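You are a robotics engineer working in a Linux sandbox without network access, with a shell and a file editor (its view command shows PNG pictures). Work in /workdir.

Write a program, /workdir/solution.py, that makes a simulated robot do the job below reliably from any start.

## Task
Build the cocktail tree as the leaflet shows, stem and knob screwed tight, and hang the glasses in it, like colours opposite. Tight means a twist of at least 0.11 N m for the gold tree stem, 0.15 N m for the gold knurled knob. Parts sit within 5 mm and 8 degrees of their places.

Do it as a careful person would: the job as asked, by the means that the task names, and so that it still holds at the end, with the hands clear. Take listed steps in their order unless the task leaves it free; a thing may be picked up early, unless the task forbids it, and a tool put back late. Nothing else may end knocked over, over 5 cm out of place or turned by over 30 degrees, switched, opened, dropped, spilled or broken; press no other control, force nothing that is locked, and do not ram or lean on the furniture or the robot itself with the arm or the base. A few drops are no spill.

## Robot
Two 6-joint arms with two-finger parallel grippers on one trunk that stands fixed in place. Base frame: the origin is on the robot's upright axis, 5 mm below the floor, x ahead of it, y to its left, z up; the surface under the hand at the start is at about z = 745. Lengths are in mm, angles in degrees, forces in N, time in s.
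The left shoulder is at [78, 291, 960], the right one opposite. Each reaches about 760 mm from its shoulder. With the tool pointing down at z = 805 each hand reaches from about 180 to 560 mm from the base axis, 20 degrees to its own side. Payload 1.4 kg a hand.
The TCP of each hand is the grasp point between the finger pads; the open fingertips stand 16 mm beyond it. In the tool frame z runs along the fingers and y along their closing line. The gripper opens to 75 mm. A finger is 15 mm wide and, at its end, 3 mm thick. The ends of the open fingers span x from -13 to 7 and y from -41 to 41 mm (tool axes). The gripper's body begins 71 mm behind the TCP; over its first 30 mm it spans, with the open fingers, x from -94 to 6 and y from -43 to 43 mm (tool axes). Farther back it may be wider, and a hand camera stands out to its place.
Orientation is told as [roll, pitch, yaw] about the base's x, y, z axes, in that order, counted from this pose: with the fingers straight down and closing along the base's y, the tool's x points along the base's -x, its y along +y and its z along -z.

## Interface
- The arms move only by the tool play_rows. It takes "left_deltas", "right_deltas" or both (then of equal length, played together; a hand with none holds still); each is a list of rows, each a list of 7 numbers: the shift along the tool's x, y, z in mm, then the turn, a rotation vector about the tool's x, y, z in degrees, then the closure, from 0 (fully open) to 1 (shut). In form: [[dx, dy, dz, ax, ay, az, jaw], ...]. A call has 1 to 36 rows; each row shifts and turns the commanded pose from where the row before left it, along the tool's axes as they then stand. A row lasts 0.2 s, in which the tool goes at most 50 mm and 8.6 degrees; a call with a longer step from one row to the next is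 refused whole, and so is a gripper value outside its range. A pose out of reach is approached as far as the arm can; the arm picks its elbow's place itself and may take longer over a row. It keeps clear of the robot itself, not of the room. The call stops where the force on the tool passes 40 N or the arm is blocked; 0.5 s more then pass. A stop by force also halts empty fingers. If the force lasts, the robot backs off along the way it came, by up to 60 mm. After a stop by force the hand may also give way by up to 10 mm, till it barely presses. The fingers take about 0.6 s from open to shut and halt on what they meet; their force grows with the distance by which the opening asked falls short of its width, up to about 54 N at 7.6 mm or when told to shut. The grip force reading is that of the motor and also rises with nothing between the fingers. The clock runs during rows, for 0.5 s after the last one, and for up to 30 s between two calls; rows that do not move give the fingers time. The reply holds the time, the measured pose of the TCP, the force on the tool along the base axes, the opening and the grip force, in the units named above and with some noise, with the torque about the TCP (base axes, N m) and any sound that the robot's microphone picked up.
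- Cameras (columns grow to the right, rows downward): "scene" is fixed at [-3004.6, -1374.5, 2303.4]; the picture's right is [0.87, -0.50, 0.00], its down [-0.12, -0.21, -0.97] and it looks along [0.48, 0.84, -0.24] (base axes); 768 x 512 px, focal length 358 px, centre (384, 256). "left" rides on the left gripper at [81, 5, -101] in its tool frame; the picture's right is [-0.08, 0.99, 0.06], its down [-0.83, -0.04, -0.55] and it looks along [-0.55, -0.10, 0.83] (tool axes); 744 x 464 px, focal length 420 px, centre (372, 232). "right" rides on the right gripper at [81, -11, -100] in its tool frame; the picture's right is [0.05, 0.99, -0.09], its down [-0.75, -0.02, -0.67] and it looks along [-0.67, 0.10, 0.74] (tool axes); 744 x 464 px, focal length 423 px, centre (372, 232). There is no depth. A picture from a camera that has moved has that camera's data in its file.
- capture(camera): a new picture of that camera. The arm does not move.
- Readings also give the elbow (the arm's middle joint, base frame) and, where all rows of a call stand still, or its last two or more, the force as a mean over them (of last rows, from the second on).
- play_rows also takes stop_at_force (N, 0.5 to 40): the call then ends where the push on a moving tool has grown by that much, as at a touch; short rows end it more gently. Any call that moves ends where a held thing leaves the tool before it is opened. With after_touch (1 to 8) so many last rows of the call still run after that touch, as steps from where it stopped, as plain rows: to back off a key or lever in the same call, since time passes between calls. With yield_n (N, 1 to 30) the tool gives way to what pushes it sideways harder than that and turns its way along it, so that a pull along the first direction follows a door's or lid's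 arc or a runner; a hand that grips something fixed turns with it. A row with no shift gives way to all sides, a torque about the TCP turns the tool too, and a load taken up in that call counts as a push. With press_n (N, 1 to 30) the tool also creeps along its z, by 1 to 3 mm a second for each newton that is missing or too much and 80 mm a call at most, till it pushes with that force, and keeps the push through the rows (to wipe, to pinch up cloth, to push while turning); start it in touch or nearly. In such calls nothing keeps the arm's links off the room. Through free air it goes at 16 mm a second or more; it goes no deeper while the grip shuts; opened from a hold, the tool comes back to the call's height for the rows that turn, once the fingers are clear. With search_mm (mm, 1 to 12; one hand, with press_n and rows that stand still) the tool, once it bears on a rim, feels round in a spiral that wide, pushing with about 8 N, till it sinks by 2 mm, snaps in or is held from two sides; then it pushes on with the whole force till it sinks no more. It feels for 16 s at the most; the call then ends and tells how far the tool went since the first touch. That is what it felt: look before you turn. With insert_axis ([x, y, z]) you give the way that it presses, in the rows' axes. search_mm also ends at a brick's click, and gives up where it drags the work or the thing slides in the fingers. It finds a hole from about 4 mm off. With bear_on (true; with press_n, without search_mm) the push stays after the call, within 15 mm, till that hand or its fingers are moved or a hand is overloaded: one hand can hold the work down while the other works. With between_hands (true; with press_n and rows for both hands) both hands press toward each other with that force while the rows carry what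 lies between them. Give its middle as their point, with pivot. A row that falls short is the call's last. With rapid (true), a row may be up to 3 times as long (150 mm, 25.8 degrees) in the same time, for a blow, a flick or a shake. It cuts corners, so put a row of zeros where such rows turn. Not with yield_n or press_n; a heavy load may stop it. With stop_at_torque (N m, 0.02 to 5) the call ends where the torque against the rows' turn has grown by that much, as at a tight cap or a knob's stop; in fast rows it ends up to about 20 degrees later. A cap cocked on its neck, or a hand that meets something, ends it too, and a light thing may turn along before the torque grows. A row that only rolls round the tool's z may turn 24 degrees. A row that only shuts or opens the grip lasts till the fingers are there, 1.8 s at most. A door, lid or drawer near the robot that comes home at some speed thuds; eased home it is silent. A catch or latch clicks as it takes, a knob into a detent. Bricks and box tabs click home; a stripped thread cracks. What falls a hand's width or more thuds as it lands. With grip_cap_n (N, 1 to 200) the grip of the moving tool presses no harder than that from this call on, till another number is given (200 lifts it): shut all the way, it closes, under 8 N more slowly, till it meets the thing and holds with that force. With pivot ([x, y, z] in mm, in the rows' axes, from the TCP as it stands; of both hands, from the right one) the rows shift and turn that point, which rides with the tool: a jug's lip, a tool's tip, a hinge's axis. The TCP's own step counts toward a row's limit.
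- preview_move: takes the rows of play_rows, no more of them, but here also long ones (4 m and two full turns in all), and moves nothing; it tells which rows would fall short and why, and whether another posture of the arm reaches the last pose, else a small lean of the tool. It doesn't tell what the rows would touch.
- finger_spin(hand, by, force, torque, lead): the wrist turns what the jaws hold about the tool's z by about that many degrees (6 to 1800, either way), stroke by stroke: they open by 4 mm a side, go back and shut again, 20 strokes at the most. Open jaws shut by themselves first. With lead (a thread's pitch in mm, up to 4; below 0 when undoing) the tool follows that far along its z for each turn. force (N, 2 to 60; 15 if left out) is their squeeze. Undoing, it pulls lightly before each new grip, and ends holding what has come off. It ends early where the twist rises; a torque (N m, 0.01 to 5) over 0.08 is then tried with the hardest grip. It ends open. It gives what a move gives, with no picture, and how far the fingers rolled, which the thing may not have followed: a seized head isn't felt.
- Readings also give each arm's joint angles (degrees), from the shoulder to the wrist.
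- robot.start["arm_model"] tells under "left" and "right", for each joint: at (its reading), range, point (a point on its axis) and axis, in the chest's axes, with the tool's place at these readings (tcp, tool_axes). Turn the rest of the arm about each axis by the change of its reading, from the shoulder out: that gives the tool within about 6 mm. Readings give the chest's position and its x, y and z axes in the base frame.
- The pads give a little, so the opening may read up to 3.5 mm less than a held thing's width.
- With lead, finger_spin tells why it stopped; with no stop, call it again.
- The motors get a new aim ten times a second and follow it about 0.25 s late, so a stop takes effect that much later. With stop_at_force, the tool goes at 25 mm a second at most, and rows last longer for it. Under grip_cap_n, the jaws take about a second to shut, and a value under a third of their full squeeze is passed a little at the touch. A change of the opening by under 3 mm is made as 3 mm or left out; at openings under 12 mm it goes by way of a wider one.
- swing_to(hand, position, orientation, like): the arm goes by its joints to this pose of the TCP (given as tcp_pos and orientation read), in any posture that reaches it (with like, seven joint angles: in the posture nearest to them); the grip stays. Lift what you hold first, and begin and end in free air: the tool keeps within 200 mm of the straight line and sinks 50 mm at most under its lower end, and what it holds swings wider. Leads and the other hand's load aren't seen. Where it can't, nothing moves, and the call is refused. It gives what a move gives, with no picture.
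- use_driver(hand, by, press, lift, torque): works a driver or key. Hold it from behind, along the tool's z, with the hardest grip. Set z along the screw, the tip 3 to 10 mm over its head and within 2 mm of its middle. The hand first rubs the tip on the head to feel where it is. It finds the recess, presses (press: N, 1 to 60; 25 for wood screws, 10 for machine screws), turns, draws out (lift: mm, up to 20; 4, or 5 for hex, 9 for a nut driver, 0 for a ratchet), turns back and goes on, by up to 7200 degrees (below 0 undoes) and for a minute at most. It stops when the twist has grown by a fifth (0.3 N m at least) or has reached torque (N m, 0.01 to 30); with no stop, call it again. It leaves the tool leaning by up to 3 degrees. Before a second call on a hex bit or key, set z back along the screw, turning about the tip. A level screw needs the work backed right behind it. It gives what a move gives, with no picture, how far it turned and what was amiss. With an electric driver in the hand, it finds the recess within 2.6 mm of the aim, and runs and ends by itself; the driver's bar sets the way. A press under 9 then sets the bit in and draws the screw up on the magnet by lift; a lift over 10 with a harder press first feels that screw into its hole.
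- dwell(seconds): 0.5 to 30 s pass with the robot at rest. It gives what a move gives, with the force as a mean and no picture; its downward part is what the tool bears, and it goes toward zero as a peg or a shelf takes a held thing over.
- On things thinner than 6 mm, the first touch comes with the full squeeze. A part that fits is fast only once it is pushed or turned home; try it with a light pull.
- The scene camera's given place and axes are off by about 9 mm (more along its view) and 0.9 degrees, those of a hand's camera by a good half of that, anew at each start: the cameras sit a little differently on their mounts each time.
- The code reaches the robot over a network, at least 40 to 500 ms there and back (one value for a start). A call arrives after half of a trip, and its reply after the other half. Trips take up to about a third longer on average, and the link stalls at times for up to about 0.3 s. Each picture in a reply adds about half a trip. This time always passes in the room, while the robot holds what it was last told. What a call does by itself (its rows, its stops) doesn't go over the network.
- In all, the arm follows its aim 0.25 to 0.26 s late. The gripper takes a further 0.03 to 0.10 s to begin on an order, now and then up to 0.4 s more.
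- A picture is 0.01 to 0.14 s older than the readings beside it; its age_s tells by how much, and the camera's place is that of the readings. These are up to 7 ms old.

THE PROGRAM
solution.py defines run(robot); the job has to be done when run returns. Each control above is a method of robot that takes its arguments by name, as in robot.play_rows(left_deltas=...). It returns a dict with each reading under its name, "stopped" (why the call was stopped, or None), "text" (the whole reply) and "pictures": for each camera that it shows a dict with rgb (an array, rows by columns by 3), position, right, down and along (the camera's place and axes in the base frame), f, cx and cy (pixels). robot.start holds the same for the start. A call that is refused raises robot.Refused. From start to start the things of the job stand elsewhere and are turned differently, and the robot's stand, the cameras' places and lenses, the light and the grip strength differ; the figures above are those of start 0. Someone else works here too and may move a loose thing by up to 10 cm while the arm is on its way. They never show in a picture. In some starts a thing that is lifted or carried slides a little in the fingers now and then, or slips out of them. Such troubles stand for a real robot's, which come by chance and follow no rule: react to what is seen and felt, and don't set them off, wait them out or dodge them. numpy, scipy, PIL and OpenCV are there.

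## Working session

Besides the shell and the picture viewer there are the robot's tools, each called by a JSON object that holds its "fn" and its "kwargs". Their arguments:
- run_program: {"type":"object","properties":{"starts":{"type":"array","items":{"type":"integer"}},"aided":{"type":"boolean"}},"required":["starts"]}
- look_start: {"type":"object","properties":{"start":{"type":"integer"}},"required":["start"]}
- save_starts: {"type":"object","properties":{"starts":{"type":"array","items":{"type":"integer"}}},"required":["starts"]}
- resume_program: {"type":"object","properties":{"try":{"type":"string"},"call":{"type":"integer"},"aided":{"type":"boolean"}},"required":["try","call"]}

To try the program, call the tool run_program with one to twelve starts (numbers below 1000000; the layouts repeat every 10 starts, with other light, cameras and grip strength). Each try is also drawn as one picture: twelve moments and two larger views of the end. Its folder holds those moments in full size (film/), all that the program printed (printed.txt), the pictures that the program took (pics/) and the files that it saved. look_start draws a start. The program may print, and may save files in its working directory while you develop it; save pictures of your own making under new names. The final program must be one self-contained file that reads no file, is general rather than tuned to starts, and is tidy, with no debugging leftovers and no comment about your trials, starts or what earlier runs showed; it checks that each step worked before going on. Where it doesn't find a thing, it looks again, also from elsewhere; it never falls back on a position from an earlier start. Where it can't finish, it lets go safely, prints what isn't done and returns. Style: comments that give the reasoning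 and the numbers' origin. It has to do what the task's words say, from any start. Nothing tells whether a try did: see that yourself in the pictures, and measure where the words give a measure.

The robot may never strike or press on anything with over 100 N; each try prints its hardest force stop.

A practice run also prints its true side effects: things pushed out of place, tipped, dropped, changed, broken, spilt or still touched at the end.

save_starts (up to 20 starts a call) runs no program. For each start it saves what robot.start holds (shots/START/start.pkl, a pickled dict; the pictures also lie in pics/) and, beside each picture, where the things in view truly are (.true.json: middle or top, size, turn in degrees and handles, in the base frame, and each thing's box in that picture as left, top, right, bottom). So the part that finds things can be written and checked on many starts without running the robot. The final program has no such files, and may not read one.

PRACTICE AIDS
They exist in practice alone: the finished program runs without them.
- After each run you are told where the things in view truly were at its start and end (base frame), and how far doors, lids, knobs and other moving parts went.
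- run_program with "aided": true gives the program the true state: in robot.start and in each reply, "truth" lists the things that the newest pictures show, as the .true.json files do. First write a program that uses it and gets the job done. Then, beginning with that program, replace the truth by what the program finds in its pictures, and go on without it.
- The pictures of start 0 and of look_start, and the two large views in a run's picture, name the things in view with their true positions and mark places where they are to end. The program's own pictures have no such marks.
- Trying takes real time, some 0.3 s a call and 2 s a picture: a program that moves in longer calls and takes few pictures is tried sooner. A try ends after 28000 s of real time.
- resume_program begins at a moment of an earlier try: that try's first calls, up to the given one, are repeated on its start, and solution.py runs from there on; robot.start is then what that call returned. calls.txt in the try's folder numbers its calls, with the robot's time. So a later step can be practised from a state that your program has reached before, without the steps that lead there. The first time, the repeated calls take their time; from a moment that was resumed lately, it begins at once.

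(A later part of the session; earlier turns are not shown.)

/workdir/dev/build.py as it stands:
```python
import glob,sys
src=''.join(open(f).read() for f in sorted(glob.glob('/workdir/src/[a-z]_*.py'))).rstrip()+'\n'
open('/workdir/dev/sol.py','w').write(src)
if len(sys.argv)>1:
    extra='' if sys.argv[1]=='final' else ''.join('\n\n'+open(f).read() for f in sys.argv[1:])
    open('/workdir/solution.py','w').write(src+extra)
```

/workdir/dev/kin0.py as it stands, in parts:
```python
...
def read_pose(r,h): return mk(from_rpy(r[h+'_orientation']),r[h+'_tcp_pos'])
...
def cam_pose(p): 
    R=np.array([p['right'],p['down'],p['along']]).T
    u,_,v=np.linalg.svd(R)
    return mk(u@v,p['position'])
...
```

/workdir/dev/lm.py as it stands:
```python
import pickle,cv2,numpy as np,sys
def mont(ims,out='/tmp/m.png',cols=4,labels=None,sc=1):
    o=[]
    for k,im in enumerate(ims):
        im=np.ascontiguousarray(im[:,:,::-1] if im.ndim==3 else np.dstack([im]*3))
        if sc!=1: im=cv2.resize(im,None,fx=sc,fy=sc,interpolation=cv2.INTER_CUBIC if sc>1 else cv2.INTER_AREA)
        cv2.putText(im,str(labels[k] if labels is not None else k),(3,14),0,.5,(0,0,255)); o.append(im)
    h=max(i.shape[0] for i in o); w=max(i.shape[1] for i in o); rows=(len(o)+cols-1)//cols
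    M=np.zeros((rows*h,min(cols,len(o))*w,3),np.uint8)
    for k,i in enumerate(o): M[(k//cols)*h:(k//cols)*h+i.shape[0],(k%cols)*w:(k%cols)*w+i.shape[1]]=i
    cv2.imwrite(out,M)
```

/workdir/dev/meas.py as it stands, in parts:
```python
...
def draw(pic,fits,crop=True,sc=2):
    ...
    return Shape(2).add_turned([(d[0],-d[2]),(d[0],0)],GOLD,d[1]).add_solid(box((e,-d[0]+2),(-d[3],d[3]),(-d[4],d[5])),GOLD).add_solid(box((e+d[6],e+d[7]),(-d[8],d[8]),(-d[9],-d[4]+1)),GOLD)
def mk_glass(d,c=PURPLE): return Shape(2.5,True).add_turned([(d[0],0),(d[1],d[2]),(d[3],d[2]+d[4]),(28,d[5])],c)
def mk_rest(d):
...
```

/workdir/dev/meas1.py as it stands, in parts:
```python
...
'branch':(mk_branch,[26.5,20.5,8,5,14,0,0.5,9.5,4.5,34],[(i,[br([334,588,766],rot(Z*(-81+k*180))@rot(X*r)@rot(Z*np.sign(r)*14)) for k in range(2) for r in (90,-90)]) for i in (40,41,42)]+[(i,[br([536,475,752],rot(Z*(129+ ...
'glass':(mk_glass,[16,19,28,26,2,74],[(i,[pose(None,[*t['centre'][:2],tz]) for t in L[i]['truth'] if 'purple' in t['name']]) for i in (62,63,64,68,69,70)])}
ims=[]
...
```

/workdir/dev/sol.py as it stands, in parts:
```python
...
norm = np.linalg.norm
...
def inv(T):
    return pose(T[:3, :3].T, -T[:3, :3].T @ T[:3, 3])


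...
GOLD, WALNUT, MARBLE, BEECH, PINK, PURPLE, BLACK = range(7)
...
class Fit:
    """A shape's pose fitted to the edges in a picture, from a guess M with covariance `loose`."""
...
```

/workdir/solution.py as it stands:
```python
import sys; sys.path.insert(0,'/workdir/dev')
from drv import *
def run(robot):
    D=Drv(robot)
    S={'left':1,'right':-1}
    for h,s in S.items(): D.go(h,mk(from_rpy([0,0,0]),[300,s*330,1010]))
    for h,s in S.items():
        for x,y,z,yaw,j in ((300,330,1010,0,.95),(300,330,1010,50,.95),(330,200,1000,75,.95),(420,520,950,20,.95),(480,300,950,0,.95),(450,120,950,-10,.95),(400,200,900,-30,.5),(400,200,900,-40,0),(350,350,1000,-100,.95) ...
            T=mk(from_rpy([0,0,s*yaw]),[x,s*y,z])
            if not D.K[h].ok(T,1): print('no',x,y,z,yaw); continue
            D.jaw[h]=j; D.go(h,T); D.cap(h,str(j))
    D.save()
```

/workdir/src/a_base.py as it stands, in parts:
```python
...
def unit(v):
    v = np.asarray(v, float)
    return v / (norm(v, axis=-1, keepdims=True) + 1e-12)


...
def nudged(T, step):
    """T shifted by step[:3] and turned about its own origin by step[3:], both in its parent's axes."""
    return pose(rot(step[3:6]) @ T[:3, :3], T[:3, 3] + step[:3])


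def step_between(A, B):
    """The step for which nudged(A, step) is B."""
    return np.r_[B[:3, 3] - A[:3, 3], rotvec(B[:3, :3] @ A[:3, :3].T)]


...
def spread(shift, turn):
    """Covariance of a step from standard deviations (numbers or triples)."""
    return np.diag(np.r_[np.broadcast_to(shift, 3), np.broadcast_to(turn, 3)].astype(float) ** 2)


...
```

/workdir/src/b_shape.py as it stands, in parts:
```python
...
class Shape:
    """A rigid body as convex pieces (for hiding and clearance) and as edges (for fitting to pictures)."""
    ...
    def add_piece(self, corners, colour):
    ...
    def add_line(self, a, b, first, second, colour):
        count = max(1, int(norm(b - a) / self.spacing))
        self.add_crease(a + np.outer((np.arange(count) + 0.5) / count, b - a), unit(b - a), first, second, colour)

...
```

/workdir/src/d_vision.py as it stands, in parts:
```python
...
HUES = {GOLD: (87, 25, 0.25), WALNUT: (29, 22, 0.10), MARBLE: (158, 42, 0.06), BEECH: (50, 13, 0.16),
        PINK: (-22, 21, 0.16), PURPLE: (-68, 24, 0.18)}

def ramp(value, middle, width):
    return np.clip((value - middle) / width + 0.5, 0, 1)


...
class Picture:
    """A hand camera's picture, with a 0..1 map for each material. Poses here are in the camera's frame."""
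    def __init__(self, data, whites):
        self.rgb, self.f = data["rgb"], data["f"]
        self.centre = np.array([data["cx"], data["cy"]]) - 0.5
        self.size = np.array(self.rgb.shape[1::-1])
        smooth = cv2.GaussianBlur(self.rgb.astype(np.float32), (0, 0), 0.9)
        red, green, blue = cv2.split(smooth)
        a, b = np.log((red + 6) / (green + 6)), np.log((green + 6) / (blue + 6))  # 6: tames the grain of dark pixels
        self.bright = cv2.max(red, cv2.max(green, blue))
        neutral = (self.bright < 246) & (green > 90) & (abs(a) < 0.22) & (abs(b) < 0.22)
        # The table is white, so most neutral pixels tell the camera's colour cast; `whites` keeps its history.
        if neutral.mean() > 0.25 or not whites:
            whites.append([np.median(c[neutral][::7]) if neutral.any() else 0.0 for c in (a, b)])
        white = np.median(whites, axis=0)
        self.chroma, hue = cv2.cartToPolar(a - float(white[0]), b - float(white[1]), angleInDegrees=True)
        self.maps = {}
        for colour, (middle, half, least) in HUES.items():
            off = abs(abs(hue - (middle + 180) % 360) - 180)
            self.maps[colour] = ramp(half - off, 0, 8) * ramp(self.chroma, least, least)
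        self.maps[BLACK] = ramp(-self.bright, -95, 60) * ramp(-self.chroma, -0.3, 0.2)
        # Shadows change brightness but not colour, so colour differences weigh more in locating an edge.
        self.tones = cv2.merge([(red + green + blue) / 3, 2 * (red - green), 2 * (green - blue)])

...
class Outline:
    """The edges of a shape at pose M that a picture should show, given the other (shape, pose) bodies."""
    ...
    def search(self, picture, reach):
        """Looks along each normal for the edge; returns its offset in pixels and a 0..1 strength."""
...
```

{"fn": "run_program", "kwargs": {"starts": [0,1,2,13,4,5,16,7,8,9], "aided": true}}

```text
start 0: the program ran to its end; ended at 45 s after 44 calls; force stops 0; side effects: none; picture: runs/008_start0/film.png
truly, at the start (base frame, mm): marble tree foot middle [541.0, 213.0, 765.0], turned -94.0 degrees; walnut hub middle [379.0, 172.0, 758.0], turned -78.0 degrees; purple cordial glass middle [571.0, -64.0, 782.0], turned -68.0 degrees; gold tree branch middle [525.0, 436.0, 766.0], turned -171.0 degrees; pink cordial glass middle [635.0, -7.0, 782.0], turned -173.0 degrees; gold tree branch middle [363.0, 284.0, 750.0], turned 171.0 degrees; purple cordial glass middle [714.0, -88.0, 782.0], turned -73.0 degrees; gold tree branch middle [537.0, 348.0, 766.0], turned 8.0 degrees; pink cordial glass middle [668.0, -230.0, 782.0], turned -35.0 degrees; gold tree stem middle [549.0, 58.0, 764.0], turned 25.0 degrees; gold knurled knob middle [288.0, 84.0, 756.0], turned 24.0 degrees; beech branch rest middle [491.0, 441.0, 757.0], turned -82.0 degrees
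truly, at the end (base frame, mm): marble tree foot middle [541.0, 213.0, 765.0], turned -94.0 degrees; walnut hub middle [379.0, 172.0, 758.0], turned -78.0 degrees; purple cordial glass middle [571.0, -64.0, 782.0], turned -68.0 degrees; gold tree branch middle [525.0, 436.0, 766.0], turned -171.0 degrees; pink cordial glass middle [635.0, -7.0, 782.0], turned -173.0 degrees; gold tree branch middle [363.0, 284.0, 750.0], turned 171.0 degrees; purple cordial glass middle [714.0, -88.0, 782.0], turned -73.0 degrees; gold tree branch middle [537.0, 348.0, 766.0], turned 8.0 degrees; pink cordial glass middle [668.0, -230.0, 782.0], turned -35.0 degrees; gold tree stem middle [549.0, 58.0, 764.0], turned 25.0 degrees; gold knurled knob middle [288.0, 84.0, 756.0], turned 24.0 degrees; beech branch rest middle [491.0, 441.0, 757.0], turned -82.0 degrees
no 420 520 950 20
no 480 300 950 0
no 450 120 950 -10
no 420 520 950 20
no 480 300 950 0
no 450 120 950 -10

start 1: the program ran to its end; ended at 47 s after 44 calls; force stops 0; side effects: none; picture: runs/008_start1/film.png
truly, at the start (base frame, mm): marble tree foot middle [542.0, -76.0, 759.0], turned -83.0 degrees; walnut hub middle [419.0, -465.0, 752.0], turned 64.0 degrees; gold tree branch middle [329.0, 21.0, 744.0], turned -166.0 degrees; purple cordial glass middle [569.0, -301.0, 776.0], turned -115.0 degrees; gold tree branch middle [383.0, 188.0, 744.0], turned -103.0 degrees; pink cordial glass middle [550.0, -406.0, 776.0], turned 10.0 degrees; gold tree branch middle [561.0, 189.0, 758.0], turned -104.0 degrees; purple cordial glass middle [546.0, -537.0, 776.0], turned 93.0 degrees; gold tree branch middle [515.0, 304.0, 750.0], turned -38.0 degrees; pink cordial glass middle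 [323.0, -143.0, 776.0], turned 165.0 degrees; gold tree stem middle [382.0, -115.0, 758.0], turned 99.0 degrees; gold knurled knob middle [363.0, -320.0, 750.0], turned 28.0 degrees; beech branch rest middle [505.0, 167.0, 751.0], turned -92.0 degrees
truly, at the end (base frame, mm): marble tree foot middle [542.0, -76.0, 759.0], turned -83.0 degrees; walnut hub middle [419.0, -465.0, 752.0], turned 64.0 degrees; gold tree branch middle [329.0, 21.0, 744.0], turned -166.0 degrees; purple cordial glass middle [569.0, -301.0, 776.0], turned -115.0 degrees; gold tree branch middle [383.0, 188.0, 744.0], turned -103.0 degrees; pink cordial glass middle [550.0, -406.0, 776.0], turned 10.0 degrees; gold tree branch middle [561.0, 189.0, 758.0], turned -104.0 degrees; purple cordial glass middle [546.0, -537.0, 776.0], turned 93.0 degrees; gold tree branch middle [515.0, 304.0, 750.0], turned -38.0 degrees; pink cordial glass middle [323.0, -143.0, 776.0], turned 165.0 degrees; gold tree stem middle [382.0, -115.0, 758.0], turned 99.0 degrees; gold knurled knob middle [363.0, -320.0, 750.0], turned 28.0 degrees; beech branch rest middle [505.0, 167.0, 751.0], turned -92.0 degrees
no 420 520 950 20
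no 480 300 950 0
no 450 120 950 -10
no 420 520 950 20
no 480 300 950 0
no 450 120 950 -10

start 2: the program ran to its end; ended at 47 s after 44 calls; force stops 0; side effects: none; picture: runs/008_start2/film.png
truly, at the start (base frame, mm): marble tree foot middle [470.0, -25.0, 755.0], turned -103.0 degrees; walnut hub middle [544.0, -291.0, 747.0], turned -41.0 degrees; gold tree branch middle [406.0, 397.0, 755.0], turned -141.0 degrees; purple cordial glass middle [522.0, -203.0, 771.0], turned 15.0 degrees; gold tree branch middle [189.0, 94.0, 739.0], turned -99.0 degrees; pink cordial glass middle [524.0, -426.0, 771.0], turned 4.0 degrees; gold tree branch middle [250.0, -18.0, 739.0], turned -11.0 degrees; purple cordial glass middle [401.0, -278.0, 771.0], turned 27.0 degrees; gold tree branch middle [575.0, 164.0, 739.0], turned 54.0 degrees; pink cordial glass middle [334.0, -305.0, 771.0], turned -163.0 degrees; gold tree stem middle [224.0, -231.0, 753.0], turned 47.0 degrees; gold knurled knob middle [333.0, -131.0, 746.0], turned 74.0 degrees; beech branch rest middle [378.0, 304.0, 746.0], turned -97.0 degrees
truly, at the end (base frame, mm): marble tree foot middle [470.0, -25.0, 755.0], turned -103.0 degrees; walnut hub middle [544.0, -291.0, 747.0], turned -41.0 degrees; gold tree branch middle [406.0, 397.0, 755.0], turned -141.0 degrees; purple cordial glass middle [522.0, -203.0, 771.0], turned 15.0 degrees; gold tree branch middle [189.0, 94.0, 739.0], turned -99.0 degrees; pink cordial glass middle [524.0, -426.0, 771.0], turned 4.0 degrees; gold tree branch middle [250.0, -18.0, 739.0], turned -11.0 degrees; purple cordial glass middle [401.0, -278.0, 771.0], turned 27.0 degrees; gold tree branch middle [575.0, 164.0,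 739.0], turned 54.0 degrees; pink cordial glass middle [334.0, -305.0, 771.0], turned -163.0 degrees; gold tree stem middle [224.0, -231.0, 753.0], turned 47.0 degrees; gold knurled knob middle [333.0, -131.0, 746.0], turned 74.0 degrees; beech branch rest middle [378.0, 304.0, 746.0], turned -97.0 degrees
no 420 520 950 20
no 480 300 950 0
no 450 120 950 -10
no 420 520 950 20
no 480 300 950 0
no 450 120 950 -10

start 13: the program ran to its end; ended at 44 s after 44 calls; force stops 0; side effects: none; picture: runs/008_start13/film.png
truly, at the start (base frame, mm): marble tree foot middle [506.0, -65.0, 758.0], turned -59.0 degrees; walnut hub middle [279.0, -339.0, 750.0], turned -72.0 degrees; gold tree branch middle [304.0, -59.0, 742.0], turned -76.0 degrees; purple cordial glass middle [227.0, -228.0, 774.0], turned -106.0 degrees; gold tree branch middle [479.0, 202.0, 758.0], turned 133.0 degrees; pink cordial glass middle [444.0, -467.0, 774.0], turned 121.0 degrees; gold tree branch middle [338.0, 315.0, 742.0], turned 56.0 degrees; purple cordial glass middle [536.0, -381.0, 774.0], turned -161.0 degrees; gold tree branch middle [308.0, 90.0, 742.0], turned -46.0 degrees; pink cordial glass middle [416.0, -304.0, 774.0], turned -164.0 degrees; gold tree stem middle [389.0, -164.0, 756.0], turned 110.0 degrees; gold knurled knob middle [534.0, 100.0, 749.0], turned 69.0 degrees; beech branch rest middle [493.0, 237.0, 749.0], turned -134.0 degrees
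truly, at the end (base frame, mm): marble tree foot middle [506.0, -65.0, 758.0], turned -59.0 degrees; walnut hub middle [279.0, -339.0, 750.0], turned -72.0 degrees; gold tree branch middle [304.0, -59.0, 742.0], turned -76.0 degrees; purple cordial glass middle [227.0, -228.0, 774.0], turned -106.0 degrees; gold tree branch middle [479.0, 202.0, 758.0], turned 133.0 degrees; pink cordial glass middle [444.0, -467.0, 774.0], turned 121.0 degrees; gold tree branch middle [338.0, 315.0, 742.0], turned 56.0 degrees; purple cordial glass middle [536.0, -381.0, 774.0], turned -161.0 degrees; gold tree branch middle [308.0, 90.0, 742.0], turned -46.0 degrees; pink cordial glass middle [416.0, -304.0, 774.0], turned -164.0 degrees; gold tree stem middle [389.0, -164.0, 756.0], turned 110.0 degrees; gold knurled knob middle [534.0, 100.0, 749.0], turned 69.0 degrees; beech branch rest middle [493.0, 237.0, 749.0], turned -134.0 degrees
no 420 520 950 20
no 480 300 950 0
no 450 120 950 -10
no 420 520 950 20
no 480 300 950 0
no 450 120 950 -10

start 4: the program ran to its end; ended at 47 s after 44 calls; force stops 0; side effects: none; picture: runs/008_start4/film.png
truly, at the start (base frame, mm): marble tree foot middle [522.0, 205.0, 767.0], turned -112.0 degrees; walnut hub middle [378.0, 53.0, 760.0], turned -167.0 degrees; gold tree branch middle [505.0, 630.0, 768.0], turned -71.0 degrees; purple cordial glass middle [637.0, -103.0, 784.0], turned -51.0 degrees; gold tree branch middle [548.0, 534.0, 768.0], turned -12.0 degrees; pink cordial glass middle [617.0, -5.0, 784.0], turned 7.0 degrees; gold tree branch middle [377.0, 384.0, 752.0], turned 74.0 degrees; purple cordial glass middle [286.0, -119.0, 784.0], turned 84.0 degrees; gold tree branch middle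 [547.0, 471.0, 763.0], turned -176.0 degrees; pink cordial glass middle [430.0, -231.0, 784.0], turned 95.0 degrees; gold tree stem middle [659.0, 319.0, 765.0], turned 94.0 degrees; gold knurled knob middle [522.0, 77.0, 758.0], turned -38.0 degrees; beech branch rest middle [509.0, 508.0, 759.0], turned -102.0 degrees
truly, at the end (base frame, mm): marble tree foot middle [522.0, 205.0, 767.0], turned -112.0 degrees; walnut hub middle [378.0, 53.0, 760.0], turned -167.0 degrees; gold tree branch middle [505.0, 630.0, 768.0], turned -71.0 degrees; purple cordial glass middle [637.0, -103.0, 784.0], turned -51.0 degrees; pink cordial glass middle [617.0, -5.0, 784.0], turned 7.0 degrees; gold tree branch middle [377.0, 384.0, 752.0], turned 74.0 degrees; purple cordial glass middle [286.0, -119.0, 784.0], turned 84.0 degrees; pink cordial glass middle [430.0, -231.0, 784.0], turned 95.0 degrees; gold tree stem middle [659.0, 319.0, 765.0], turned 94.0 degrees; gold knurled knob middle [522.0, 77.0, 758.0], turned -38.0 degrees; beech branch rest middle [509.0, 508.0, 759.0], turned -102.0 degrees; wooden muddler middle [342.0, -681.0, 809.0], turned -94.0 degrees
no 420 520 950 20
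no 480 300 950 0
no 450 120 950 -10
no 420 520 950 20
no 480 300 950 0
no 450 120 950 -10

start 5: the program ran to its end; ended at 46 s after 44 calls; force stops 0; side effects: none; picture: runs/008_start5/film.png
truly, at the start (base frame, mm): marble tree foot middle [560.0, 167.0, 760.0], turned 57.0 degrees; gold tree branch middle [436.0, 346.0, 744.0], turned -79.0 degrees; purple cordial glass middle [474.0, -169.0, 776.0], turned 148.0 degrees; gold tree branch middle [577.0, 593.0, 744.0], turned -2.0 degrees; gold tree branch middle [733.0, 369.0, 744.0], turned 22.0 degrees; purple cordial glass middle [519.0, -43.0, 776.0], turned -118.0 degrees; pink cordial glass middle [739.0, -332.0, 776.0], turned 149.0 degrees; gold tree stem middle [450.0, -300.0, 758.0], turned 144.0 degrees; gold knurled knob middle [744.0, 22.0, 751.0], turned -180.0 degrees; wooden muddler middle [511.0, -695.0, 802.0], turned -75.0 degrees; beech branch rest middle [573.0, 416.0, 751.0], turned -103.0 degrees
truly, at the end (base frame, mm): marble tree foot middle [560.0, 167.0, 760.0], turned 57.0 degrees; walnut hub middle [762.0, -199.0, 752.0], turned -116.0 degrees; gold tree branch middle [436.0, 346.0, 744.0], turned -79.0 degrees; purple cordial glass middle [474.0, -169.0, 776.0], turned 148.0 degrees; pink cordial glass middle [593.0, -183.0, 776.0], turned -149.0 degrees; purple cordial glass middle [519.0, -43.0, 776.0], turned -118.0 degrees; gold tree branch middle [774.0, 213.0, 744.0], turned 103.0 degrees; pink cordial glass middle [739.0, -332.0, 776.0], turned 149.0 degrees; gold tree stem middle [450.0, -300.0, 758.0], turned 144.0 degrees; gold knurled knob middle [744.0, 22.0, 751.0], turned -180.0 degrees; beech branch rest middle [573.0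, 416.0, 751.0], turned -103.0 degrees
no 420 520 950 20
no 480 300 950 0
no 450 120 950 -10
no 420 520 950 20
no 480 300 950 0
no 450 120 950 -10

start 16: the program ran to its end; ended at 51 s after 44 calls; force stops 0; side effects: none; picture: runs/008_start16/film.png
truly, at the start (base frame, mm): marble tree foot middle [522.0, 175.0, 752.0], turned -70.0 degrees; walnut hub middle [350.0, -42.0, 745.0], turned -5.0 degrees; gold tree branch middle [394.0, 494.0, 751.0], turned -81.0 degrees; purple cordial glass middle [434.0, -203.0, 769.0], turned -23.0 degrees; gold tree branch middle [524.0, 629.0, 737.0], turned -135.0 degrees; pink cordial glass middle [644.0, -41.0, 769.0], turned -58.0 degrees; gold tree branch middle [596.0, 381.0, 737.0], turned 129.0 degrees; purple cordial glass middle [540.0, -29.0, 769.0], turned 163.0 degrees; gold tree branch middle [281.0, 397.0, 737.0], turned 180.0 degrees; pink cordial glass middle [526.0, -215.0, 769.0], turned -35.0 degrees; gold tree stem middle [330.0, 184.0, 751.0], turned 118.0 degrees; gold knurled knob middle [326.0, 53.0, 743.0], turned -67.0 degrees; beech branch rest middle [440.0, 437.0, 744.0], turned -105.0 degrees
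truly, at the end (base frame, mm): marble tree foot middle [522.0, 175.0, 752.0], turned -70.0 degrees; walnut hub middle [350.0, -42.0, 745.0], turned -5.0 degrees; gold tree branch middle [394.0, 494.0, 751.0], turned -81.0 degrees; purple cordial glass middle [434.0, -203.0, 769.0], turned -23.0 degrees; gold tree branch middle [524.0, 629.0, 737.0], turned -135.0 degrees; pink cordial glass middle [644.0, -41.0, 769.0], turned -58.0 degrees; gold tree branch middle [596.0, 381.0, 737.0], turned 129.0 degrees; purple cordial glass middle [540.0, -29.0, 769.0], turned 163.0 degrees; gold tree branch middle [281.0, 397.0, 737.0], turned 180.0 degrees; pink cordial glass middle [526.0, -215.0, 769.0], turned -35.0 degrees; gold tree stem middle [330.0, 184.0, 751.0], turned 118.0 degrees; gold knurled knob middle [326.0, 53.0, 743.0], turned -67.0 degrees; beech branch rest middle [440.0, 437.0, 744.0], turned -105.0 degrees
no 420 520 950 20
no 480 300 950 0
no 450 120 950 -10
no 420 520 950 20
no 480 300 950 0
no 450 120 950 -10

start 7: the program ran to its end; ended at 58 s after 44 calls; force stops 0; side effects: none; picture: runs/008_start7/film.png
truly, at the start (base frame, mm): marble tree foot middle [698.0, 43.0, 765.0], turned -92.0 degrees; walnut hub middle [515.0, 59.0, 757.0], turned 5.0 degrees; gold tree branch middle [820.0, 482.0, 749.0], turned -1.0 degrees; purple cordial glass middle [620.0, -117.0, 781.0], turned 98.0 degrees; gold tree branch middle [491.0, 224.0, 749.0], turned -117.0 degrees; pink cordial glass middle [766.0, -139.0, 781.0], turned -82.0 degrees; gold tree branch middle [759.0, 250.0, 749.0], turned 9.0 degrees; purple cordial glass middle [506.0, -136.0, 781.0], turned -48.0 degrees; gold tree branch middle [543.0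, 409.0, 749.0], turned 126.0 degrees; pink cordial glass middle [566.0, -349.0, 781.0], turned -43.0 degrees; gold tree stem middle [647.0, -208.0, 763.0], turned 55.0 degrees; gold knurled knob middle [505.0, -42.0, 756.0], turned -158.0 degrees
truly, at the end (base frame, mm): marble tree foot middle [698.0, 43.0, 765.0], turned -92.0 degrees; walnut hub middle [515.0, 59.0, 757.0], turned 5.0 degrees; purple cordial glass middle [620.0, -117.0, 781.0], turned 98.0 degrees; gold tree branch middle [491.0, 224.0, 749.0], turned -117.0 degrees; pink cordial glass middle [766.0, -139.0, 781.0], turned -82.0 degrees; gold tree branch middle [759.0, 250.0, 749.0], turned 9.0 degrees; purple cordial glass middle [506.0, -136.0, 781.0], turned -48.0 degrees; gold tree branch middle [543.0, 409.0, 749.0], turned 126.0 degrees; pink cordial glass middle [566.0, -349.0, 781.0], turned -43.0 degrees; gold tree stem middle [647.0, -208.0, 763.0], turned 55.0 degrees; gold knurled knob middle [505.0, -42.0, 756.0], turned -158.0 degrees; beech branch rest middle [662.0, 396.0, 756.0], turned -101.0 degrees
no 420 520 950 20
no 480 300 950 0
no 450 120 950 -10
no 420 520 950 20
no 480 300 950 0
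no 450 120 950 -10

start 8: the program ran to its end; ended at 53 s after 44 calls; force stops 0; side effects: none; picture: runs/008_start8/film.png
truly, at the start (base frame, mm): marble tree foot middle [465.0, 58.0, 752.0], turned -79.0 degrees; walnut hub middle [658.0, -134.0, 745.0], turned 60.0 degrees; gold tree branch middle [419.0, 403.0, 753.0], turned -150.0 degrees; purple cordial glass middle [494.0, -144.0, 769.0], turned -10.0 degrees; gold tree branch middle [567.0, 256.0, 737.0], turned 100.0 degrees; pink cordial glass middle [307.0, -130.0, 769.0], turned 68.0 degrees; gold tree branch middle [287.0, 198.0, 737.0], turned -88.0 degrees; purple cordial glass middle [635.0, -30.0, 769.0], turned 65.0 degrees; gold tree branch middle [460.0, 253.0, 753.0], turned 162.0 degrees; pink cordial glass middle [479.0, -291.0, 769.0], turned 55.0 degrees; gold tree stem middle [702.0, -321.0, 750.0], turned 142.0 degrees; gold knurled knob middle [289.0, 71.0, 743.0], turned -97.0 degrees; beech branch rest middle [425.0, 374.0, 744.0], turned -67.0 degrees
truly, at the end (base frame, mm): marble tree foot middle [465.0, 58.0, 752.0], turned -79.0 degrees; walnut hub middle [658.0, -134.0, 745.0], turned 60.0 degrees; gold tree branch middle [419.0, 403.0, 753.0], turned -150.0 degrees; purple cordial glass middle [494.0, -144.0, 769.0], turned -10.0 degrees; gold tree branch middle [567.0, 256.0, 737.0], turned 100.0 degrees; pink cordial glass middle [307.0, -130.0, 769.0], turned 68.0 degrees; gold tree branch middle [287.0, 198.0, 737.0], turned -88.0 degrees; purple cordial glass middle [635.0, -30.0, 769.0], turned 65.0 degrees; gold tree branch middle [460.0, 253.0, 753.0], turned 162.0 degrees; pink cordial glass middle [479.0, -291.0, 769.0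], turned 55.0 degrees; gold tree stem middle [702.0, -321.0, 750.0], turned 142.0 degrees; gold knurled knob middle [289.0, 71.0, 743.0], turned -97.0 degrees; beech branch rest middle [425.0, 374.0, 744.0], turned -67.0 degrees
no 420 520 950 20
no 480 300 950 0
no 450 120 950 -10
no 420 520 950 20
no 480 300 950 0
no 450 120 950 -10

start 9: the program ran to its end; ended at 44 s after 44 calls; force stops 0; side effects: none; picture: runs/008_start9/film.png
truly, at the start (base frame, mm): marble tree foot middle [553.0, 147.0, 751.0], turned -89.0 degrees; walnut hub middle [349.0, -51.0, 744.0], turned 132.0 degrees; gold tree branch middle [416.0, 554.0, 736.0], turned -168.0 degrees; purple cordial glass middle [638.0, -31.0, 768.0], turned -3.0 degrees; gold tree branch middle [424.0, 407.0, 750.0], turned 28.0 degrees; pink cordial glass middle [336.0, -161.0, 768.0], turned -112.0 degrees; gold tree branch middle [352.0, 120.0, 736.0], turned -36.0 degrees; purple cordial glass middle [549.0, -21.0, 768.0], turned 83.0 degrees; gold tree branch middle [610.0, 353.0, 736.0], turned 47.0 degrees; pink cordial glass middle [405.0, -225.0, 768.0], turned -94.0 degrees; gold tree stem middle [480.0, -130.0, 750.0], turned -94.0 degrees; gold knurled knob middle [354.0, 210.0, 742.0], turned -11.0 degrees; beech branch rest middle [504.0, 403.0, 743.0], turned -117.0 degrees
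truly, at the end (base frame, mm): marble tree foot middle [553.0, 147.0, 751.0], turned -89.0 degrees; walnut hub middle [349.0, -51.0, 744.0], turned 132.0 degrees; gold tree branch middle [416.0, 554.0, 736.0], turned -168.0 degrees; purple cordial glass middle [638.0, -31.0, 768.0], turned -3.0 degrees; gold tree branch middle [424.0, 407.0, 750.0], turned 28.0 degrees; pink cordial glass middle [336.0, -161.0, 768.0], turned -112.0 degrees; gold tree branch middle [352.0, 120.0, 736.0], turned -36.0 degrees; purple cordial glass middle [549.0, -21.0, 768.0], turned 83.0 degrees; gold tree branch middle [610.0, 353.0, 736.0], turned 47.0 degrees; pink cordial glass middle [405.0, -225.0, 768.0], turned -94.0 degrees; gold tree stem middle [480.0, -130.0, 750.0], turned -94.0 degrees; gold knurled knob middle [354.0, 210.0, 742.0], turned -11.0 degrees; beech branch rest middle [504.0, 403.0, 743.0], turned -117.0 degrees
no 420 520 950 20
no 480 300 950 0
no 450 120 950 -10
no 420 520 950 20
no 480 300 950 0
no 450 120 950 -10
```

```bash
ls /workdir/runs
```

```text
002_start1
003_start1
004_start1
005_start8
006_start6
007_start6
008_start0
008_start1
008_start13
008_start16
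008_start2
008_start4
008_start5
008_start7
008_start8
008_start9
```

```bash
cd /workdir/dev && export OPENBLAS_NUM_THREADS=1; cat > meas2.py <<'EOF'
from meas import *
from scipy.spatial import cKDTree
import glob
def mk_fing(d,w):
    s=Shape(1.5); xf,zt,zk,y0=d[:4]
    lv=[(zt,d[4],d[5],d[5]),(0,d[6],d[7],3),(zk,d[8],d[9],3),(-28,d[10],d[11],3),(-40,d[12],d[13],3)]
    for side in (-1,1):
        sec=[np.array([[xf,0,z],[xf,t,z],[xb,tb,z],[xb,0,z]])*[1,side,1]+[0,side*(w/2+y0),0] for z,xb,t,tb in lv]
        for a,b in zip(sec,sec[1:]):
            s.add_piece(np.vstack([a,b]),BLACK)
            nout=unit(np.cross(b[1]-a[1],a[2]-a[1])); nout*=np.sign(nout[1]*side); nb=unit(np.cross(b[3]-a[3],Y)); nb*=-np.sign(nb[0])
            s.add_line(a[1],b[1],X,nout,BLACK); s.add_line(a[3],b[3],-side*Y,nb,BLACK); s.add_line(a[0],b[0],X,-side*Y,BLACK)
        a=sec[0]; s.add_line(a[0],a[1],X,Z,BLACK); s.add_line(a[0],a[3],-side*Y,Z,BLACK)
    return s
d=np.array([6.5,16,-14,0,-5,3,-19,4.6,-30,6.5,-43,12,-62,17.]); d0=d.copy()
V=[];Ms=[]
for r in sorted(glob.glob('../runs/008_*'))[:10]:
    D=pickle.load(open(r+'/log.pkl','rb'))
    for h in ('left','right'):
        W=[]
        for l in D['log']:
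            if l['h']==h and l['tag'] in('0','0.5'):
                p=Picture(l['pic'],W); p.maps={BLACK:p.maps[BLACK]}; del p.chroma,p.bright
                V.append((p,l['r'][h+'_width'],len(Ms)))
        Ms.append(inv(cam_pose(D['start']['pictures'][h]))@read_pose(D['start'],h))
M0=[m.copy() for m in Ms]
for it in range(8):
    n=len(d); A=np.zeros((n+6*len(Ms),)*2); b=np.zeros(len(A)); RR=[]
    shapes={}
    for pic,w,k in V:
        w=round(w*2)/2
        if w not in shapes: shapes[w]=[mk_fing(d+e*.02,w) for e in np.vstack([np.zeros(n),np.eye(n)])]
        sh=shapes[w]
        if it==0 and w<50: Ms[k]=Fit(pic,sh[0],M0[k],spread(4,.5),reaches=(40,25,12,8)).M
        o=Outline(pic,sh[0],Ms[k]); off,st=o.search(pic,[10,6,4,3,3,3,3,3][it]); g=st>.15; fnd=(o.pixels+off[:,None]*o.normal)[g]
        def res(s,M):
            ol=Outline(pic,s,M); j=cKDTree(np.c_[ol.pixels,ol.normal*15]).query(np.c_[o.pixels[g],o.normal[g]*15])[1]
            return ((ol.pixels[j]-fnd)*ol.normal[j]).sum(1)
        r=res(sh[0],Ms[k]); J=np.clip(np.array([res(s,Ms[k])-r for s in sh[1:]]+[res(sh[0],nudged(Ms[k],e*.02))-r for e in np.eye(6)]).T/.02,-12,12)
        wt=.3/(1+(r/(3 if it<2 else .7))**2); I=np.r_[np.arange(n),n+6*k+np.arange(6)]
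        A[np.ix_(I,I)]+=J.T@(J*wt[:,None]); b[I]+=J.T@(r*wt); RR.append(r)
    pw=np.r_[1,4,.05,4,np.full(n-4,.05),np.tile([1/16]*3+[4]*3,len(Ms))]; e=np.r_[d-d0,np.concatenate([step_between(a,c) for a,c in zip(M0,Ms)])]
    x=-np.linalg.solve(A+np.diag(pw),b+pw*e); d+=x[:n]; Ms=[nudged(m,x[n+6*k:][:6]) for k,m in enumerate(Ms)]
    if it>5: print(d,np.median(abs(np.concatenate(RR))).round(2))
E=np.array([step_between(inv(a),inv(c)) for a,c in zip(M0,Ms)]); print('mount err mean',E.mean(0),'std',E.std(0))
F=[Fit(p,mk_fing(d,w),M0[k],spread(4,.5),reaches=(40,25,12,6,3,2)) for p,w,k in V]
print([round(float(f.support),2) for f in F]); E=np.array([step_between(f.M,Ms[k]) for f,(p,w,k) in zip(F,V)]); print(E[::2].std(0),E[1::2].std(0))
mont([draw(V[i][0],[F[i]],False,1)[100:,50:700] for i in (2,3,10,21)],cols=2)
EOF
time python3 meas2.py
```

```text
[  6.2   16.05 -12.29   0.44  -6.03   2.15 -19.94   5.04 -27.41   7.2  -37.11  13.69 -46.2   18.69] 0.26
[  6.19  16.03 -12.25   0.43  -5.99   2.18 -19.9    5.06 -27.33   7.21 -37.09  13.73 -46.2   18.72] 0.26
mount err mean [-1.15 -0.28 -0.45 -0.07  0.26 -0.03] std [4.42 3.3  5.49 0.4  0.23 0.25]
[0.82, 0.94, 0.85, 0.82, 0.77, 0.86, 0.64, 0.88, 0.8, 0.93, 0.66, 0.88, 0.74, 0.9, 0.83, 0.96, 0.8, 0.96, 0.73, 0.92, 0.76, 0.85, 0.8, 0.98, 0.68, 0.97, 0.78, 0.86, 0.8, 0.96, 0.77, 0.94, 0.72, 0.87, 0.8, 0.92, 0.67, 0.82, 0.8, 0.93]
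[0.12 0.19 1.12 0.13 0.31 0.3 ] [0.11 0.07 0.25 0.11 0.18 0.11]
real	0m9.347s
user	0m8.769s
sys	0m0.270s
```

View /tmp/m.png

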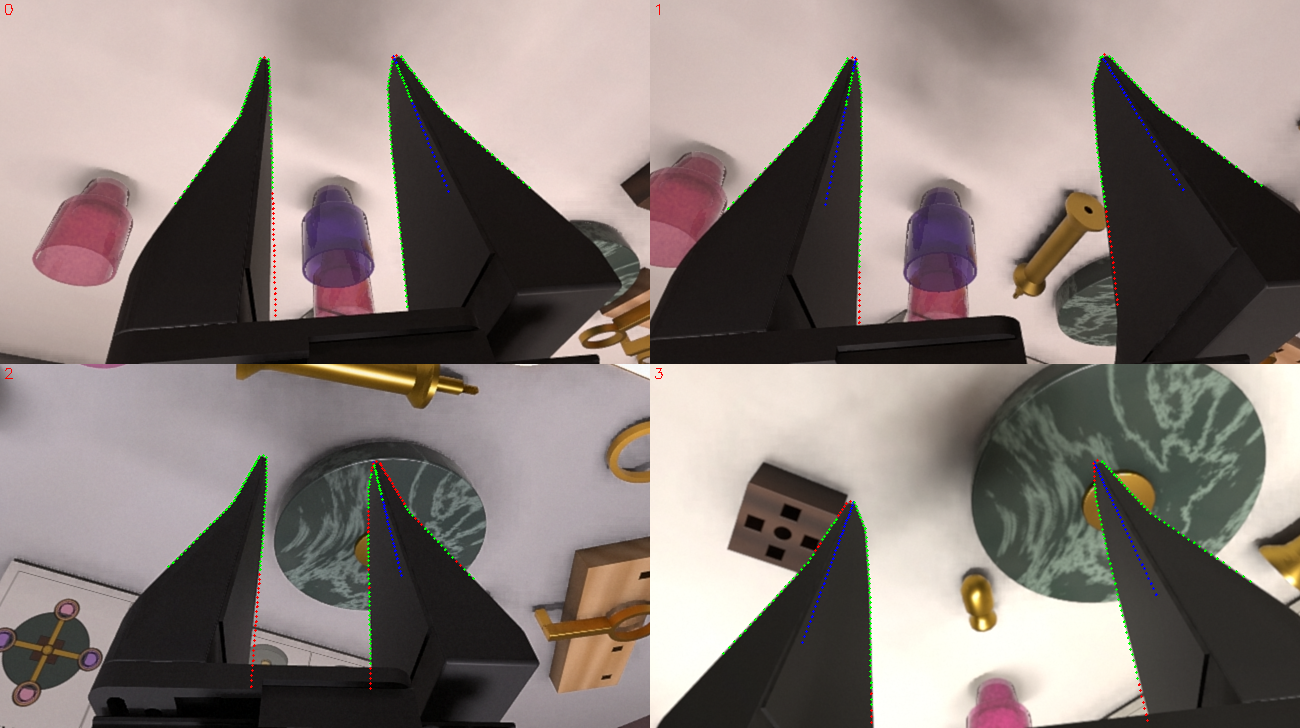

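```bash
cd /workdir/dev && export OPENBLAS_NUM_THREADS=1; python3 - <<'EOF'
import re
p='../src/d_vision.py'; s=open(p).read()
s=s.replace("PINK: (-22, 21, 0.16), PURPLE: (-68, 24, 0.18)}","PINK: (-20, 23, 0.085), PURPLE: (-70, 26, 0.085)}")
s=s.replace("""        self.maps = {}
""","""        self.chroma -= float(norm(white)) * ramp(self.bright, 246, 8)  # clipped pixels have lost the cast
        self.maps = {}
""")
s=s.replace("ramp(-self.bright, -95, 60)","ramp(-self.bright, -115, 130)")
open(p,'w').write(s)
EOF
python3 build.py; sed -i 's/\[16,19,28,26,2,74\]/[17,19,28,27.5,1,74]/' meas1.py; sed -i 's/(28,d\[5\])\],c)/(28,d[5])],c).add_hole(circle(32)*d[6]+Z*d[5],Z,c)/' meas.py; sed -i 's/27.5,1,74\]/27.5,1,74,25.5]/' meas1.py; python3 meas1.py glass | tail -3
python3 - <<'EOF'
from meas import *
# robot's plate from mast pictures
for s,px in ((17,[(90,458),(670,432)]),(6,[(232,294),(147,405),(600,425)]),(9,[(212,312),(127,441),(610,378),(655,500)]),(3,[(88,405),(655,334),(710,478)])):
    p=pickle.load(open(f'../shots/{s}/start.pkl','rb'))['pictures']['scene']; C=cam_pose(p)
    for z in (866,893):
        o=[]
        for u in px:
            d=C[:3,:3]@[(u[0]-384)/p['f'],(u[1]-256)/p['f'],1]; o.append((C[:3,3]+d*(z-C[2,3])/d[2])[:2].round(0))
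        print(s,z,*o)
import json,glob
for f in sorted(glob.glob('../shots/*/pics/*true.json')):
    for t in json.load(open(f))['things']:
        if 'leaflet' in t['name']: print(f,t)
for s in range(20): print(s,[t['centre'] for t in json.load(open(f'../shots/{s}/pics/000_left.true.json'))['things'] if 'foot' in t['name']],end=' ')
EOF
```

```text
 glass [16.24 20.88 25.52 28.14  6.33 75.5  25.85] 0.27 [0.64, 0.73, 0.81, 0.81, 0.73, 0.95]
fit s 0.009198665618896484
17 866 [150. 417.] [ 149. -437.]
17 893 [145. 399.] [ 144. -418.]
6 866 [149. 420.] [-72. 419.] [ 219. -256.]
6 893 [143. 403.] [-68. 402.] [ 210. -243.]
9 866 [200. 399.] [-39. 441.] [ 195. -386.] [  18. -418.]
9 893 [192. 382.] [-36. 422.] [ 187. -369.] [  18. -399.]
3 866 [151. 417.] [ 149. -465.] [ -52. -449.]
3 893 [145. 399.] [ 144. -444.] [ -49. -429.]
0 [[541.0, 213.0, 765.0]] 1 [[542.0, -76.0, 759.0]] 2 [[470.0, -25.0, 755.0]] 3 [[506.0, -65.0, 757.0]] 4 [[522.0, 205.0, 767.0]] 5 [[560.0, 167.0, 760.0]] 6 [[462.0, 269.0, 767.0]] 7 [[698.0, 43.0, 765.0]] 8 [[465.0, 58.0, 752.0]] 9 [[553.0, 147.0, 751.0]] 10 [[541.0, 213.0, 770.0]] 11 [[541.0, -76.0, 752.0]] 12 [[590.0, -507.0, 767.0]] 13 [[506.0, -65.0, 758.0]] 14 [[522.0, 205.0, 768.0]] 15 [[396.0, -21.0, 755.0]] 16 [[522.0, 175.0, 752.0]] 17 [[698.0, 43.0, 767.0]] 18 [[664.0, 77.0, 768.0]] 19 [[553.0, 147.0, 754.0]] 
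```

View /tmp/m.png

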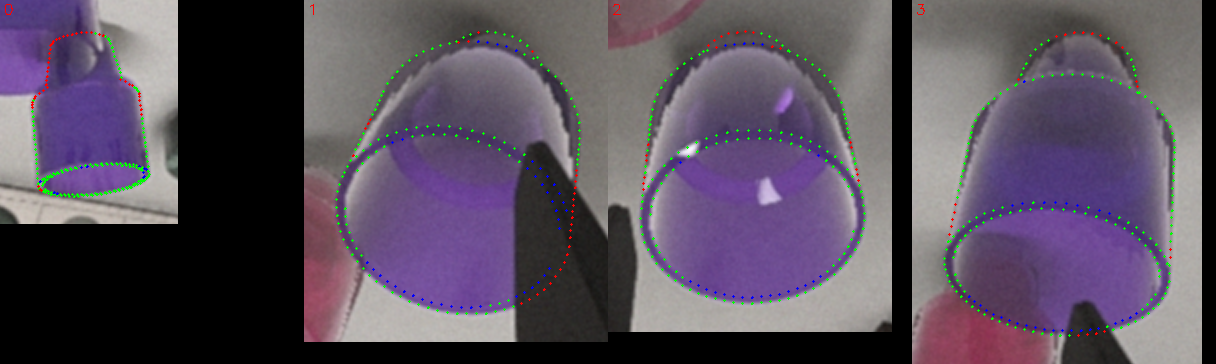

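{"fn": "save_starts", "kwargs": {"starts": [20,21,22,23,24,25,26,27,28,29,30,31,32,33,34,35,36,37,38,39]}}

```text
shots/20: start.pkl, pics/000_scene.true.json, pics/000_right.true.json, pics/000_left.true.json
shots/21: start.pkl, pics/000_scene.true.json, pics/000_right.true.json, pics/000_left.true.json
shots/22: start.pkl, pics/000_scene.true.json, pics/000_right.true.json, pics/000_left.true.json
shots/23: start.pkl, pics/000_scene.true.json, pics/000_right.true.json, pics/000_left.true.json
shots/24: start.pkl, pics/000_scene.true.json, pics/000_right.true.json, pics/000_left.true.json
shots/25: start.pkl, pics/000_scene.true.json, pics/000_right.true.json, pics/000_left.true.json
shots/26: start.pkl, pics/000_scene.true.json, pics/000_right.true.json, pics/000_left.true.json
shots/27: start.pkl, pics/000_scene.true.json, pics/000_right.true.json, pics/000_left.true.json
shots/28: start.pkl, pics/000_scene.true.json, pics/000_right.true.json, pics/000_left.true.json
shots/29: start.pkl, pics/000_scene.true.json, pics/000_right.true.json, pics/000_left.true.json
shots/30: start.pkl, pics/000_scene.true.json, pics/000_right.true.json, pics/000_left.true.json
shots/31: start.pkl, pics/000_scene.true.json, pics/000_right.true.json, pics/000_left.true.json
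shots/32: start.pkl, pics/000_scene.true.json, pics/000_right.true.json, pics/000_left.true.json
shots/33: start.pkl, pics/000_scene.true.json, pics/000_right.true.json, pics/000_left.true.json
shots/34: start.pkl, pics/000_scene.true.json, pics/000_right.true.json, pics/000_left.true.json
shots/35: start.pkl, pics/000_scene.true.json, pics/000_right.true.json, pics/000_left.true.json
shots/36: start.pkl, pics/000_scene.true.json, pics/000_right.true.json, pics/000_left.true.json
shots/37: start.pkl, pics/000_scene.true.json, pics/000_right.true.json, pics/000_left.true.json
shots/38: start.pkl, pics/000_scene.true.json, pics/000_right.true.json, pics/000_left.true.json
shots/39: start.pkl, pics/000_scene.true.json, pics/000_right.true.json, pics/000_left.true.json
```

{"fn": "save_starts", "kwargs": {"starts": [40,41,42,43,44,45,46,47,48,49,50,51,52,53,54,55,56,57,58,59]}}

```text
shots/40: start.pkl, pics/000_scene.true.json, pics/000_right.true.json, pics/000_left.true.json
shots/41: start.pkl, pics/000_scene.true.json, pics/000_right.true.json, pics/000_left.true.json
shots/42: start.pkl, pics/000_scene.true.json, pics/000_right.true.json, pics/000_left.true.json
shots/43: start.pkl, pics/000_scene.true.json, pics/000_right.true.json, pics/000_left.true.json
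shots/44: start.pkl, pics/000_scene.true.json, pics/000_right.true.json, pics/000_left.true.json
shots/45: start.pkl, pics/000_scene.true.json, pics/000_right.true.json, pics/000_left.true.json
shots/46: start.pkl, pics/000_scene.true.json, pics/000_right.true.json, pics/000_left.true.json
shots/47: start.pkl, pics/000_scene.true.json, pics/000_right.true.json, pics/000_left.true.json
shots/48: start.pkl, pics/000_scene.true.json, pics/000_right.true.json, pics/000_left.true.json
shots/49: start.pkl, pics/000_scene.true.json, pics/000_right.true.json, pics/000_left.true.json
shots/50: start.pkl, pics/000_scene.true.json, pics/000_right.true.json, pics/000_left.true.json
shots/51: start.pkl, pics/000_scene.true.json, pics/000_right.true.json, pics/000_left.true.json
shots/52: start.pkl, pics/000_scene.true.json, pics/000_right.true.json, pics/000_left.true.json
shots/53: start.pkl, pics/000_scene.true.json, pics/000_right.true.json, pics/000_left.true.json
shots/54: start.pkl, pics/000_scene.true.json, pics/000_right.true.json, pics/000_left.true.json
shots/55: start.pkl, pics/000_scene.true.json, pics/000_right.true.json, pics/000_left.true.json
shots/56: start.pkl, pics/000_scene.true.json, pics/000_right.true.json, pics/000_left.true.json
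shots/57: start.pkl, pics/000_scene.true.json, pics/000_right.true.json, pics/000_left.true.json
shots/58: start.pkl, pics/000_scene.true.json, pics/000_right.true.json, pics/000_left.true.json
shots/59: start.pkl, pics/000_scene.true.json, pics/000_right.true.json, pics/000_left.true.json
```

```bash
cd /workdir/dev && cat > layouts.py <<'EOF'
import json,glob,numpy as np,pickle
def things(s):
    seen={}
    for c in ['left','right','scene']:
        for t in json.load(open(f'/workdir/shots/{s}/pics/000_{c}.true.json'))['things']: seen[(t['name'],tuple(t['centre']))]=t
    return list(seen.values())
def R(a): a=np.radians(a); return np.array([[np.cos(a),-np.sin(a)],[np.sin(a),np.cos(a)]])
def foot(s): return [t for t in things(s) if 'foot' in t['name']][0]
S=sorted(int(p.split('/')[-1]) for p in glob.glob('/workdir/shots/*'))
LAY={}
for s in S:
    try: f=foot(s)
    except IndexError: continue
    for t in things(s):
        p=R(-f['yaw'])@(np.array(t['centre'][:2])-f['centre'][:2]); l=LAY.setdefault(s%10,[])
        if not any(n==t['name'] and np.linalg.norm(p-q)<30 for n,q,*_ in l): l.append((t['name'],p,t['yaw']-f['yaw'],t['tilt'],t['centre'][2]-f['foot_top_z'][0]))
def world(s):
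    f=foot(s); return [(n,R(f['yaw'])@p+f['centre'][:2],y+f['yaw'],t,z) for n,p,y,t,z in LAY[s%10] if any(k in n for k in('tree','knob','hub','cordial','rest'))]
if __name__=='__main__':
  for s in S:
    try: W=world(s)
    except IndexError: print(s,'no foot'); continue
    d=lambda p:int(min(np.hypot(p[0]-60,p[1]-y) for y in(300,-300)))
    far=sorted([(d(p),n.split()[-1][:2]) for n,p,*_ in W if 'rest' not in n and 'foot' not in n])[::-1]; f=foot(s)
    print(s,[int(x) for x in f['centre'][:2]],d(f['centre']),'rot',int(f['yaw']-foot(s%10)['yaw']),'minx',int(min(w[1][0] for w in W)),' '.join(f'{n}{x}' for x,n in far if x>660 or x==far[0][0]))
EOF
python3 layouts.py
```

```text
0 [541, 213] 488 rot 0 minx 288 gl687
1 [542, -76] 531 rot 0 minx 323 gl540
2 [470, -25] 493 rot 0 minx 188 br532
3 [506, -65] 504 rot 0 minx 227 kn514
4 [522, 205] 471 rot 0 minx 286 gl630
5 [560, 167] 517 rot 0 minx 436 kn738 br719 hu709 gl679 br676
6 [462, 269] 403 rot 0 minx 220 br584
7 [698, 43] 687 rot 0 minx 491 br781 gl724 br700
8 [465, 58] 471 rot 0 minx 287 st642
9 [553, 147] 516 rot 0 minx 336 gl637
10 [541, 213] 488 rot 0 minx 288 gl687
11 [541, -76] 530 rot 0 minx 322 gl539
12 [590, -507] 568 rot -45 minx 270 br794 br752
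13 [506, -65] 504 rot 0 minx 227 kn514
14 [522, 205] 471 rot 0 minx 286 gl630
15 [396, -21] 436 rot 0 minx 272 br615
16 [522, 175] 478 rot 0 minx 280 gl638
17 [698, 43] 687 rot 0 minx 491 br781 gl724 br700
18 [664, 77] 643 rot 0 minx 486 st841 gl826 hu818 br706
19 [553, 147] 516 rot 0 minx 336 gl637
20 [541, 213] 488 rot 0 minx 288 gl687
21 [740, -55] 722 rot 0 minx 521 gl717 gl707 br704 gl693
22 [470, -25] 493 rot 0 minx 188 br532
23 [506, -65] 504 rot 0 minx 227 kn514
24 [456, 9] 491 rot 0 minx 219 st561
25 [560, 167] 517 rot 0 minx 436 kn738 br719 hu709 gl679 br676
26 [493, -29] 510 rot 0 minx 251 gl557
27 [698, 43] 687 rot 0 minx 491 br781 gl724 br700
28 [664, 77] 643 rot 0 minx 486 st841 gl826 hu818 br706
29 [553, 147] 516 rot 0 minx 336 gl637
30 [593, 165] 549 rot 0 minx 340 gl724 gl673
31 [541, -76] 530 rot 0 minx 322 gl539
32 [470, -25] 493 rot 0 minx 188 br532
33 [712, 21] 709 rot 0 minx 433 kn689 gl683
34 [468, 159] 431 rot 0 minx 231 gl561
35 [560, 167] 517 rot 0 minx 436 kn738 br719 hu709 gl679 br676
36 [493, -29] 510 rot 0 minx 251 gl557
37 [544, 5] 566 rot 0 minx 337 br622
38 [664, 77] 643 rot 0 minx 486 st841 gl826 hu818 br706
39 [553, 147] 516 rot 0 minx 336 gl637
40 [493, 161] 454 rot 0 minx 240 gl626
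41 [740, -55] 722 rot 0 minx 521 gl717 gl707 br704 gl693
42 [750, -161] 703 rot -45 minx 430 br950 br919
43 [506, -65] 504 rot 0 minx 227 kn514
44 [468, 159] 431 rot 0 minx 231 gl561
45 [560, 167] 517 rot 0 minx 436 kn738 br719 hu709 gl679 br676
46 [462, 269] 403 rot 0 minx 220 br584
47 [698, 43] 687 rot 0 minx 491 br781 gl724 br700
48 [664, 77] 643 rot 0 minx 486 st841 gl826 hu818 br706
49 [610, -102] 584 rot 0 minx 393 br637
50 [541, 213] 488 rot 0 minx 288 gl687
51 [541, -76] 530 rot 0 minx 322 gl539
52 [470, -25] 493 rot 0 minx 188 br532
53 [506, -65] 504 rot 0 minx 227 kn514
54 [522, 205] 471 rot 0 minx 286 gl630
55 [396, -21] 436 rot 0 minx 272 br615
56 [522, 175] 478 rot 0 minx 280 gl638
57 [544, 5] 566 rot 0 minx 337 br622
58 [664, 77] 643 rot 0 minx 486 st841 gl826 hu818 br706
59 [553, 147] 516 rot 0 minx 336 gl637
```

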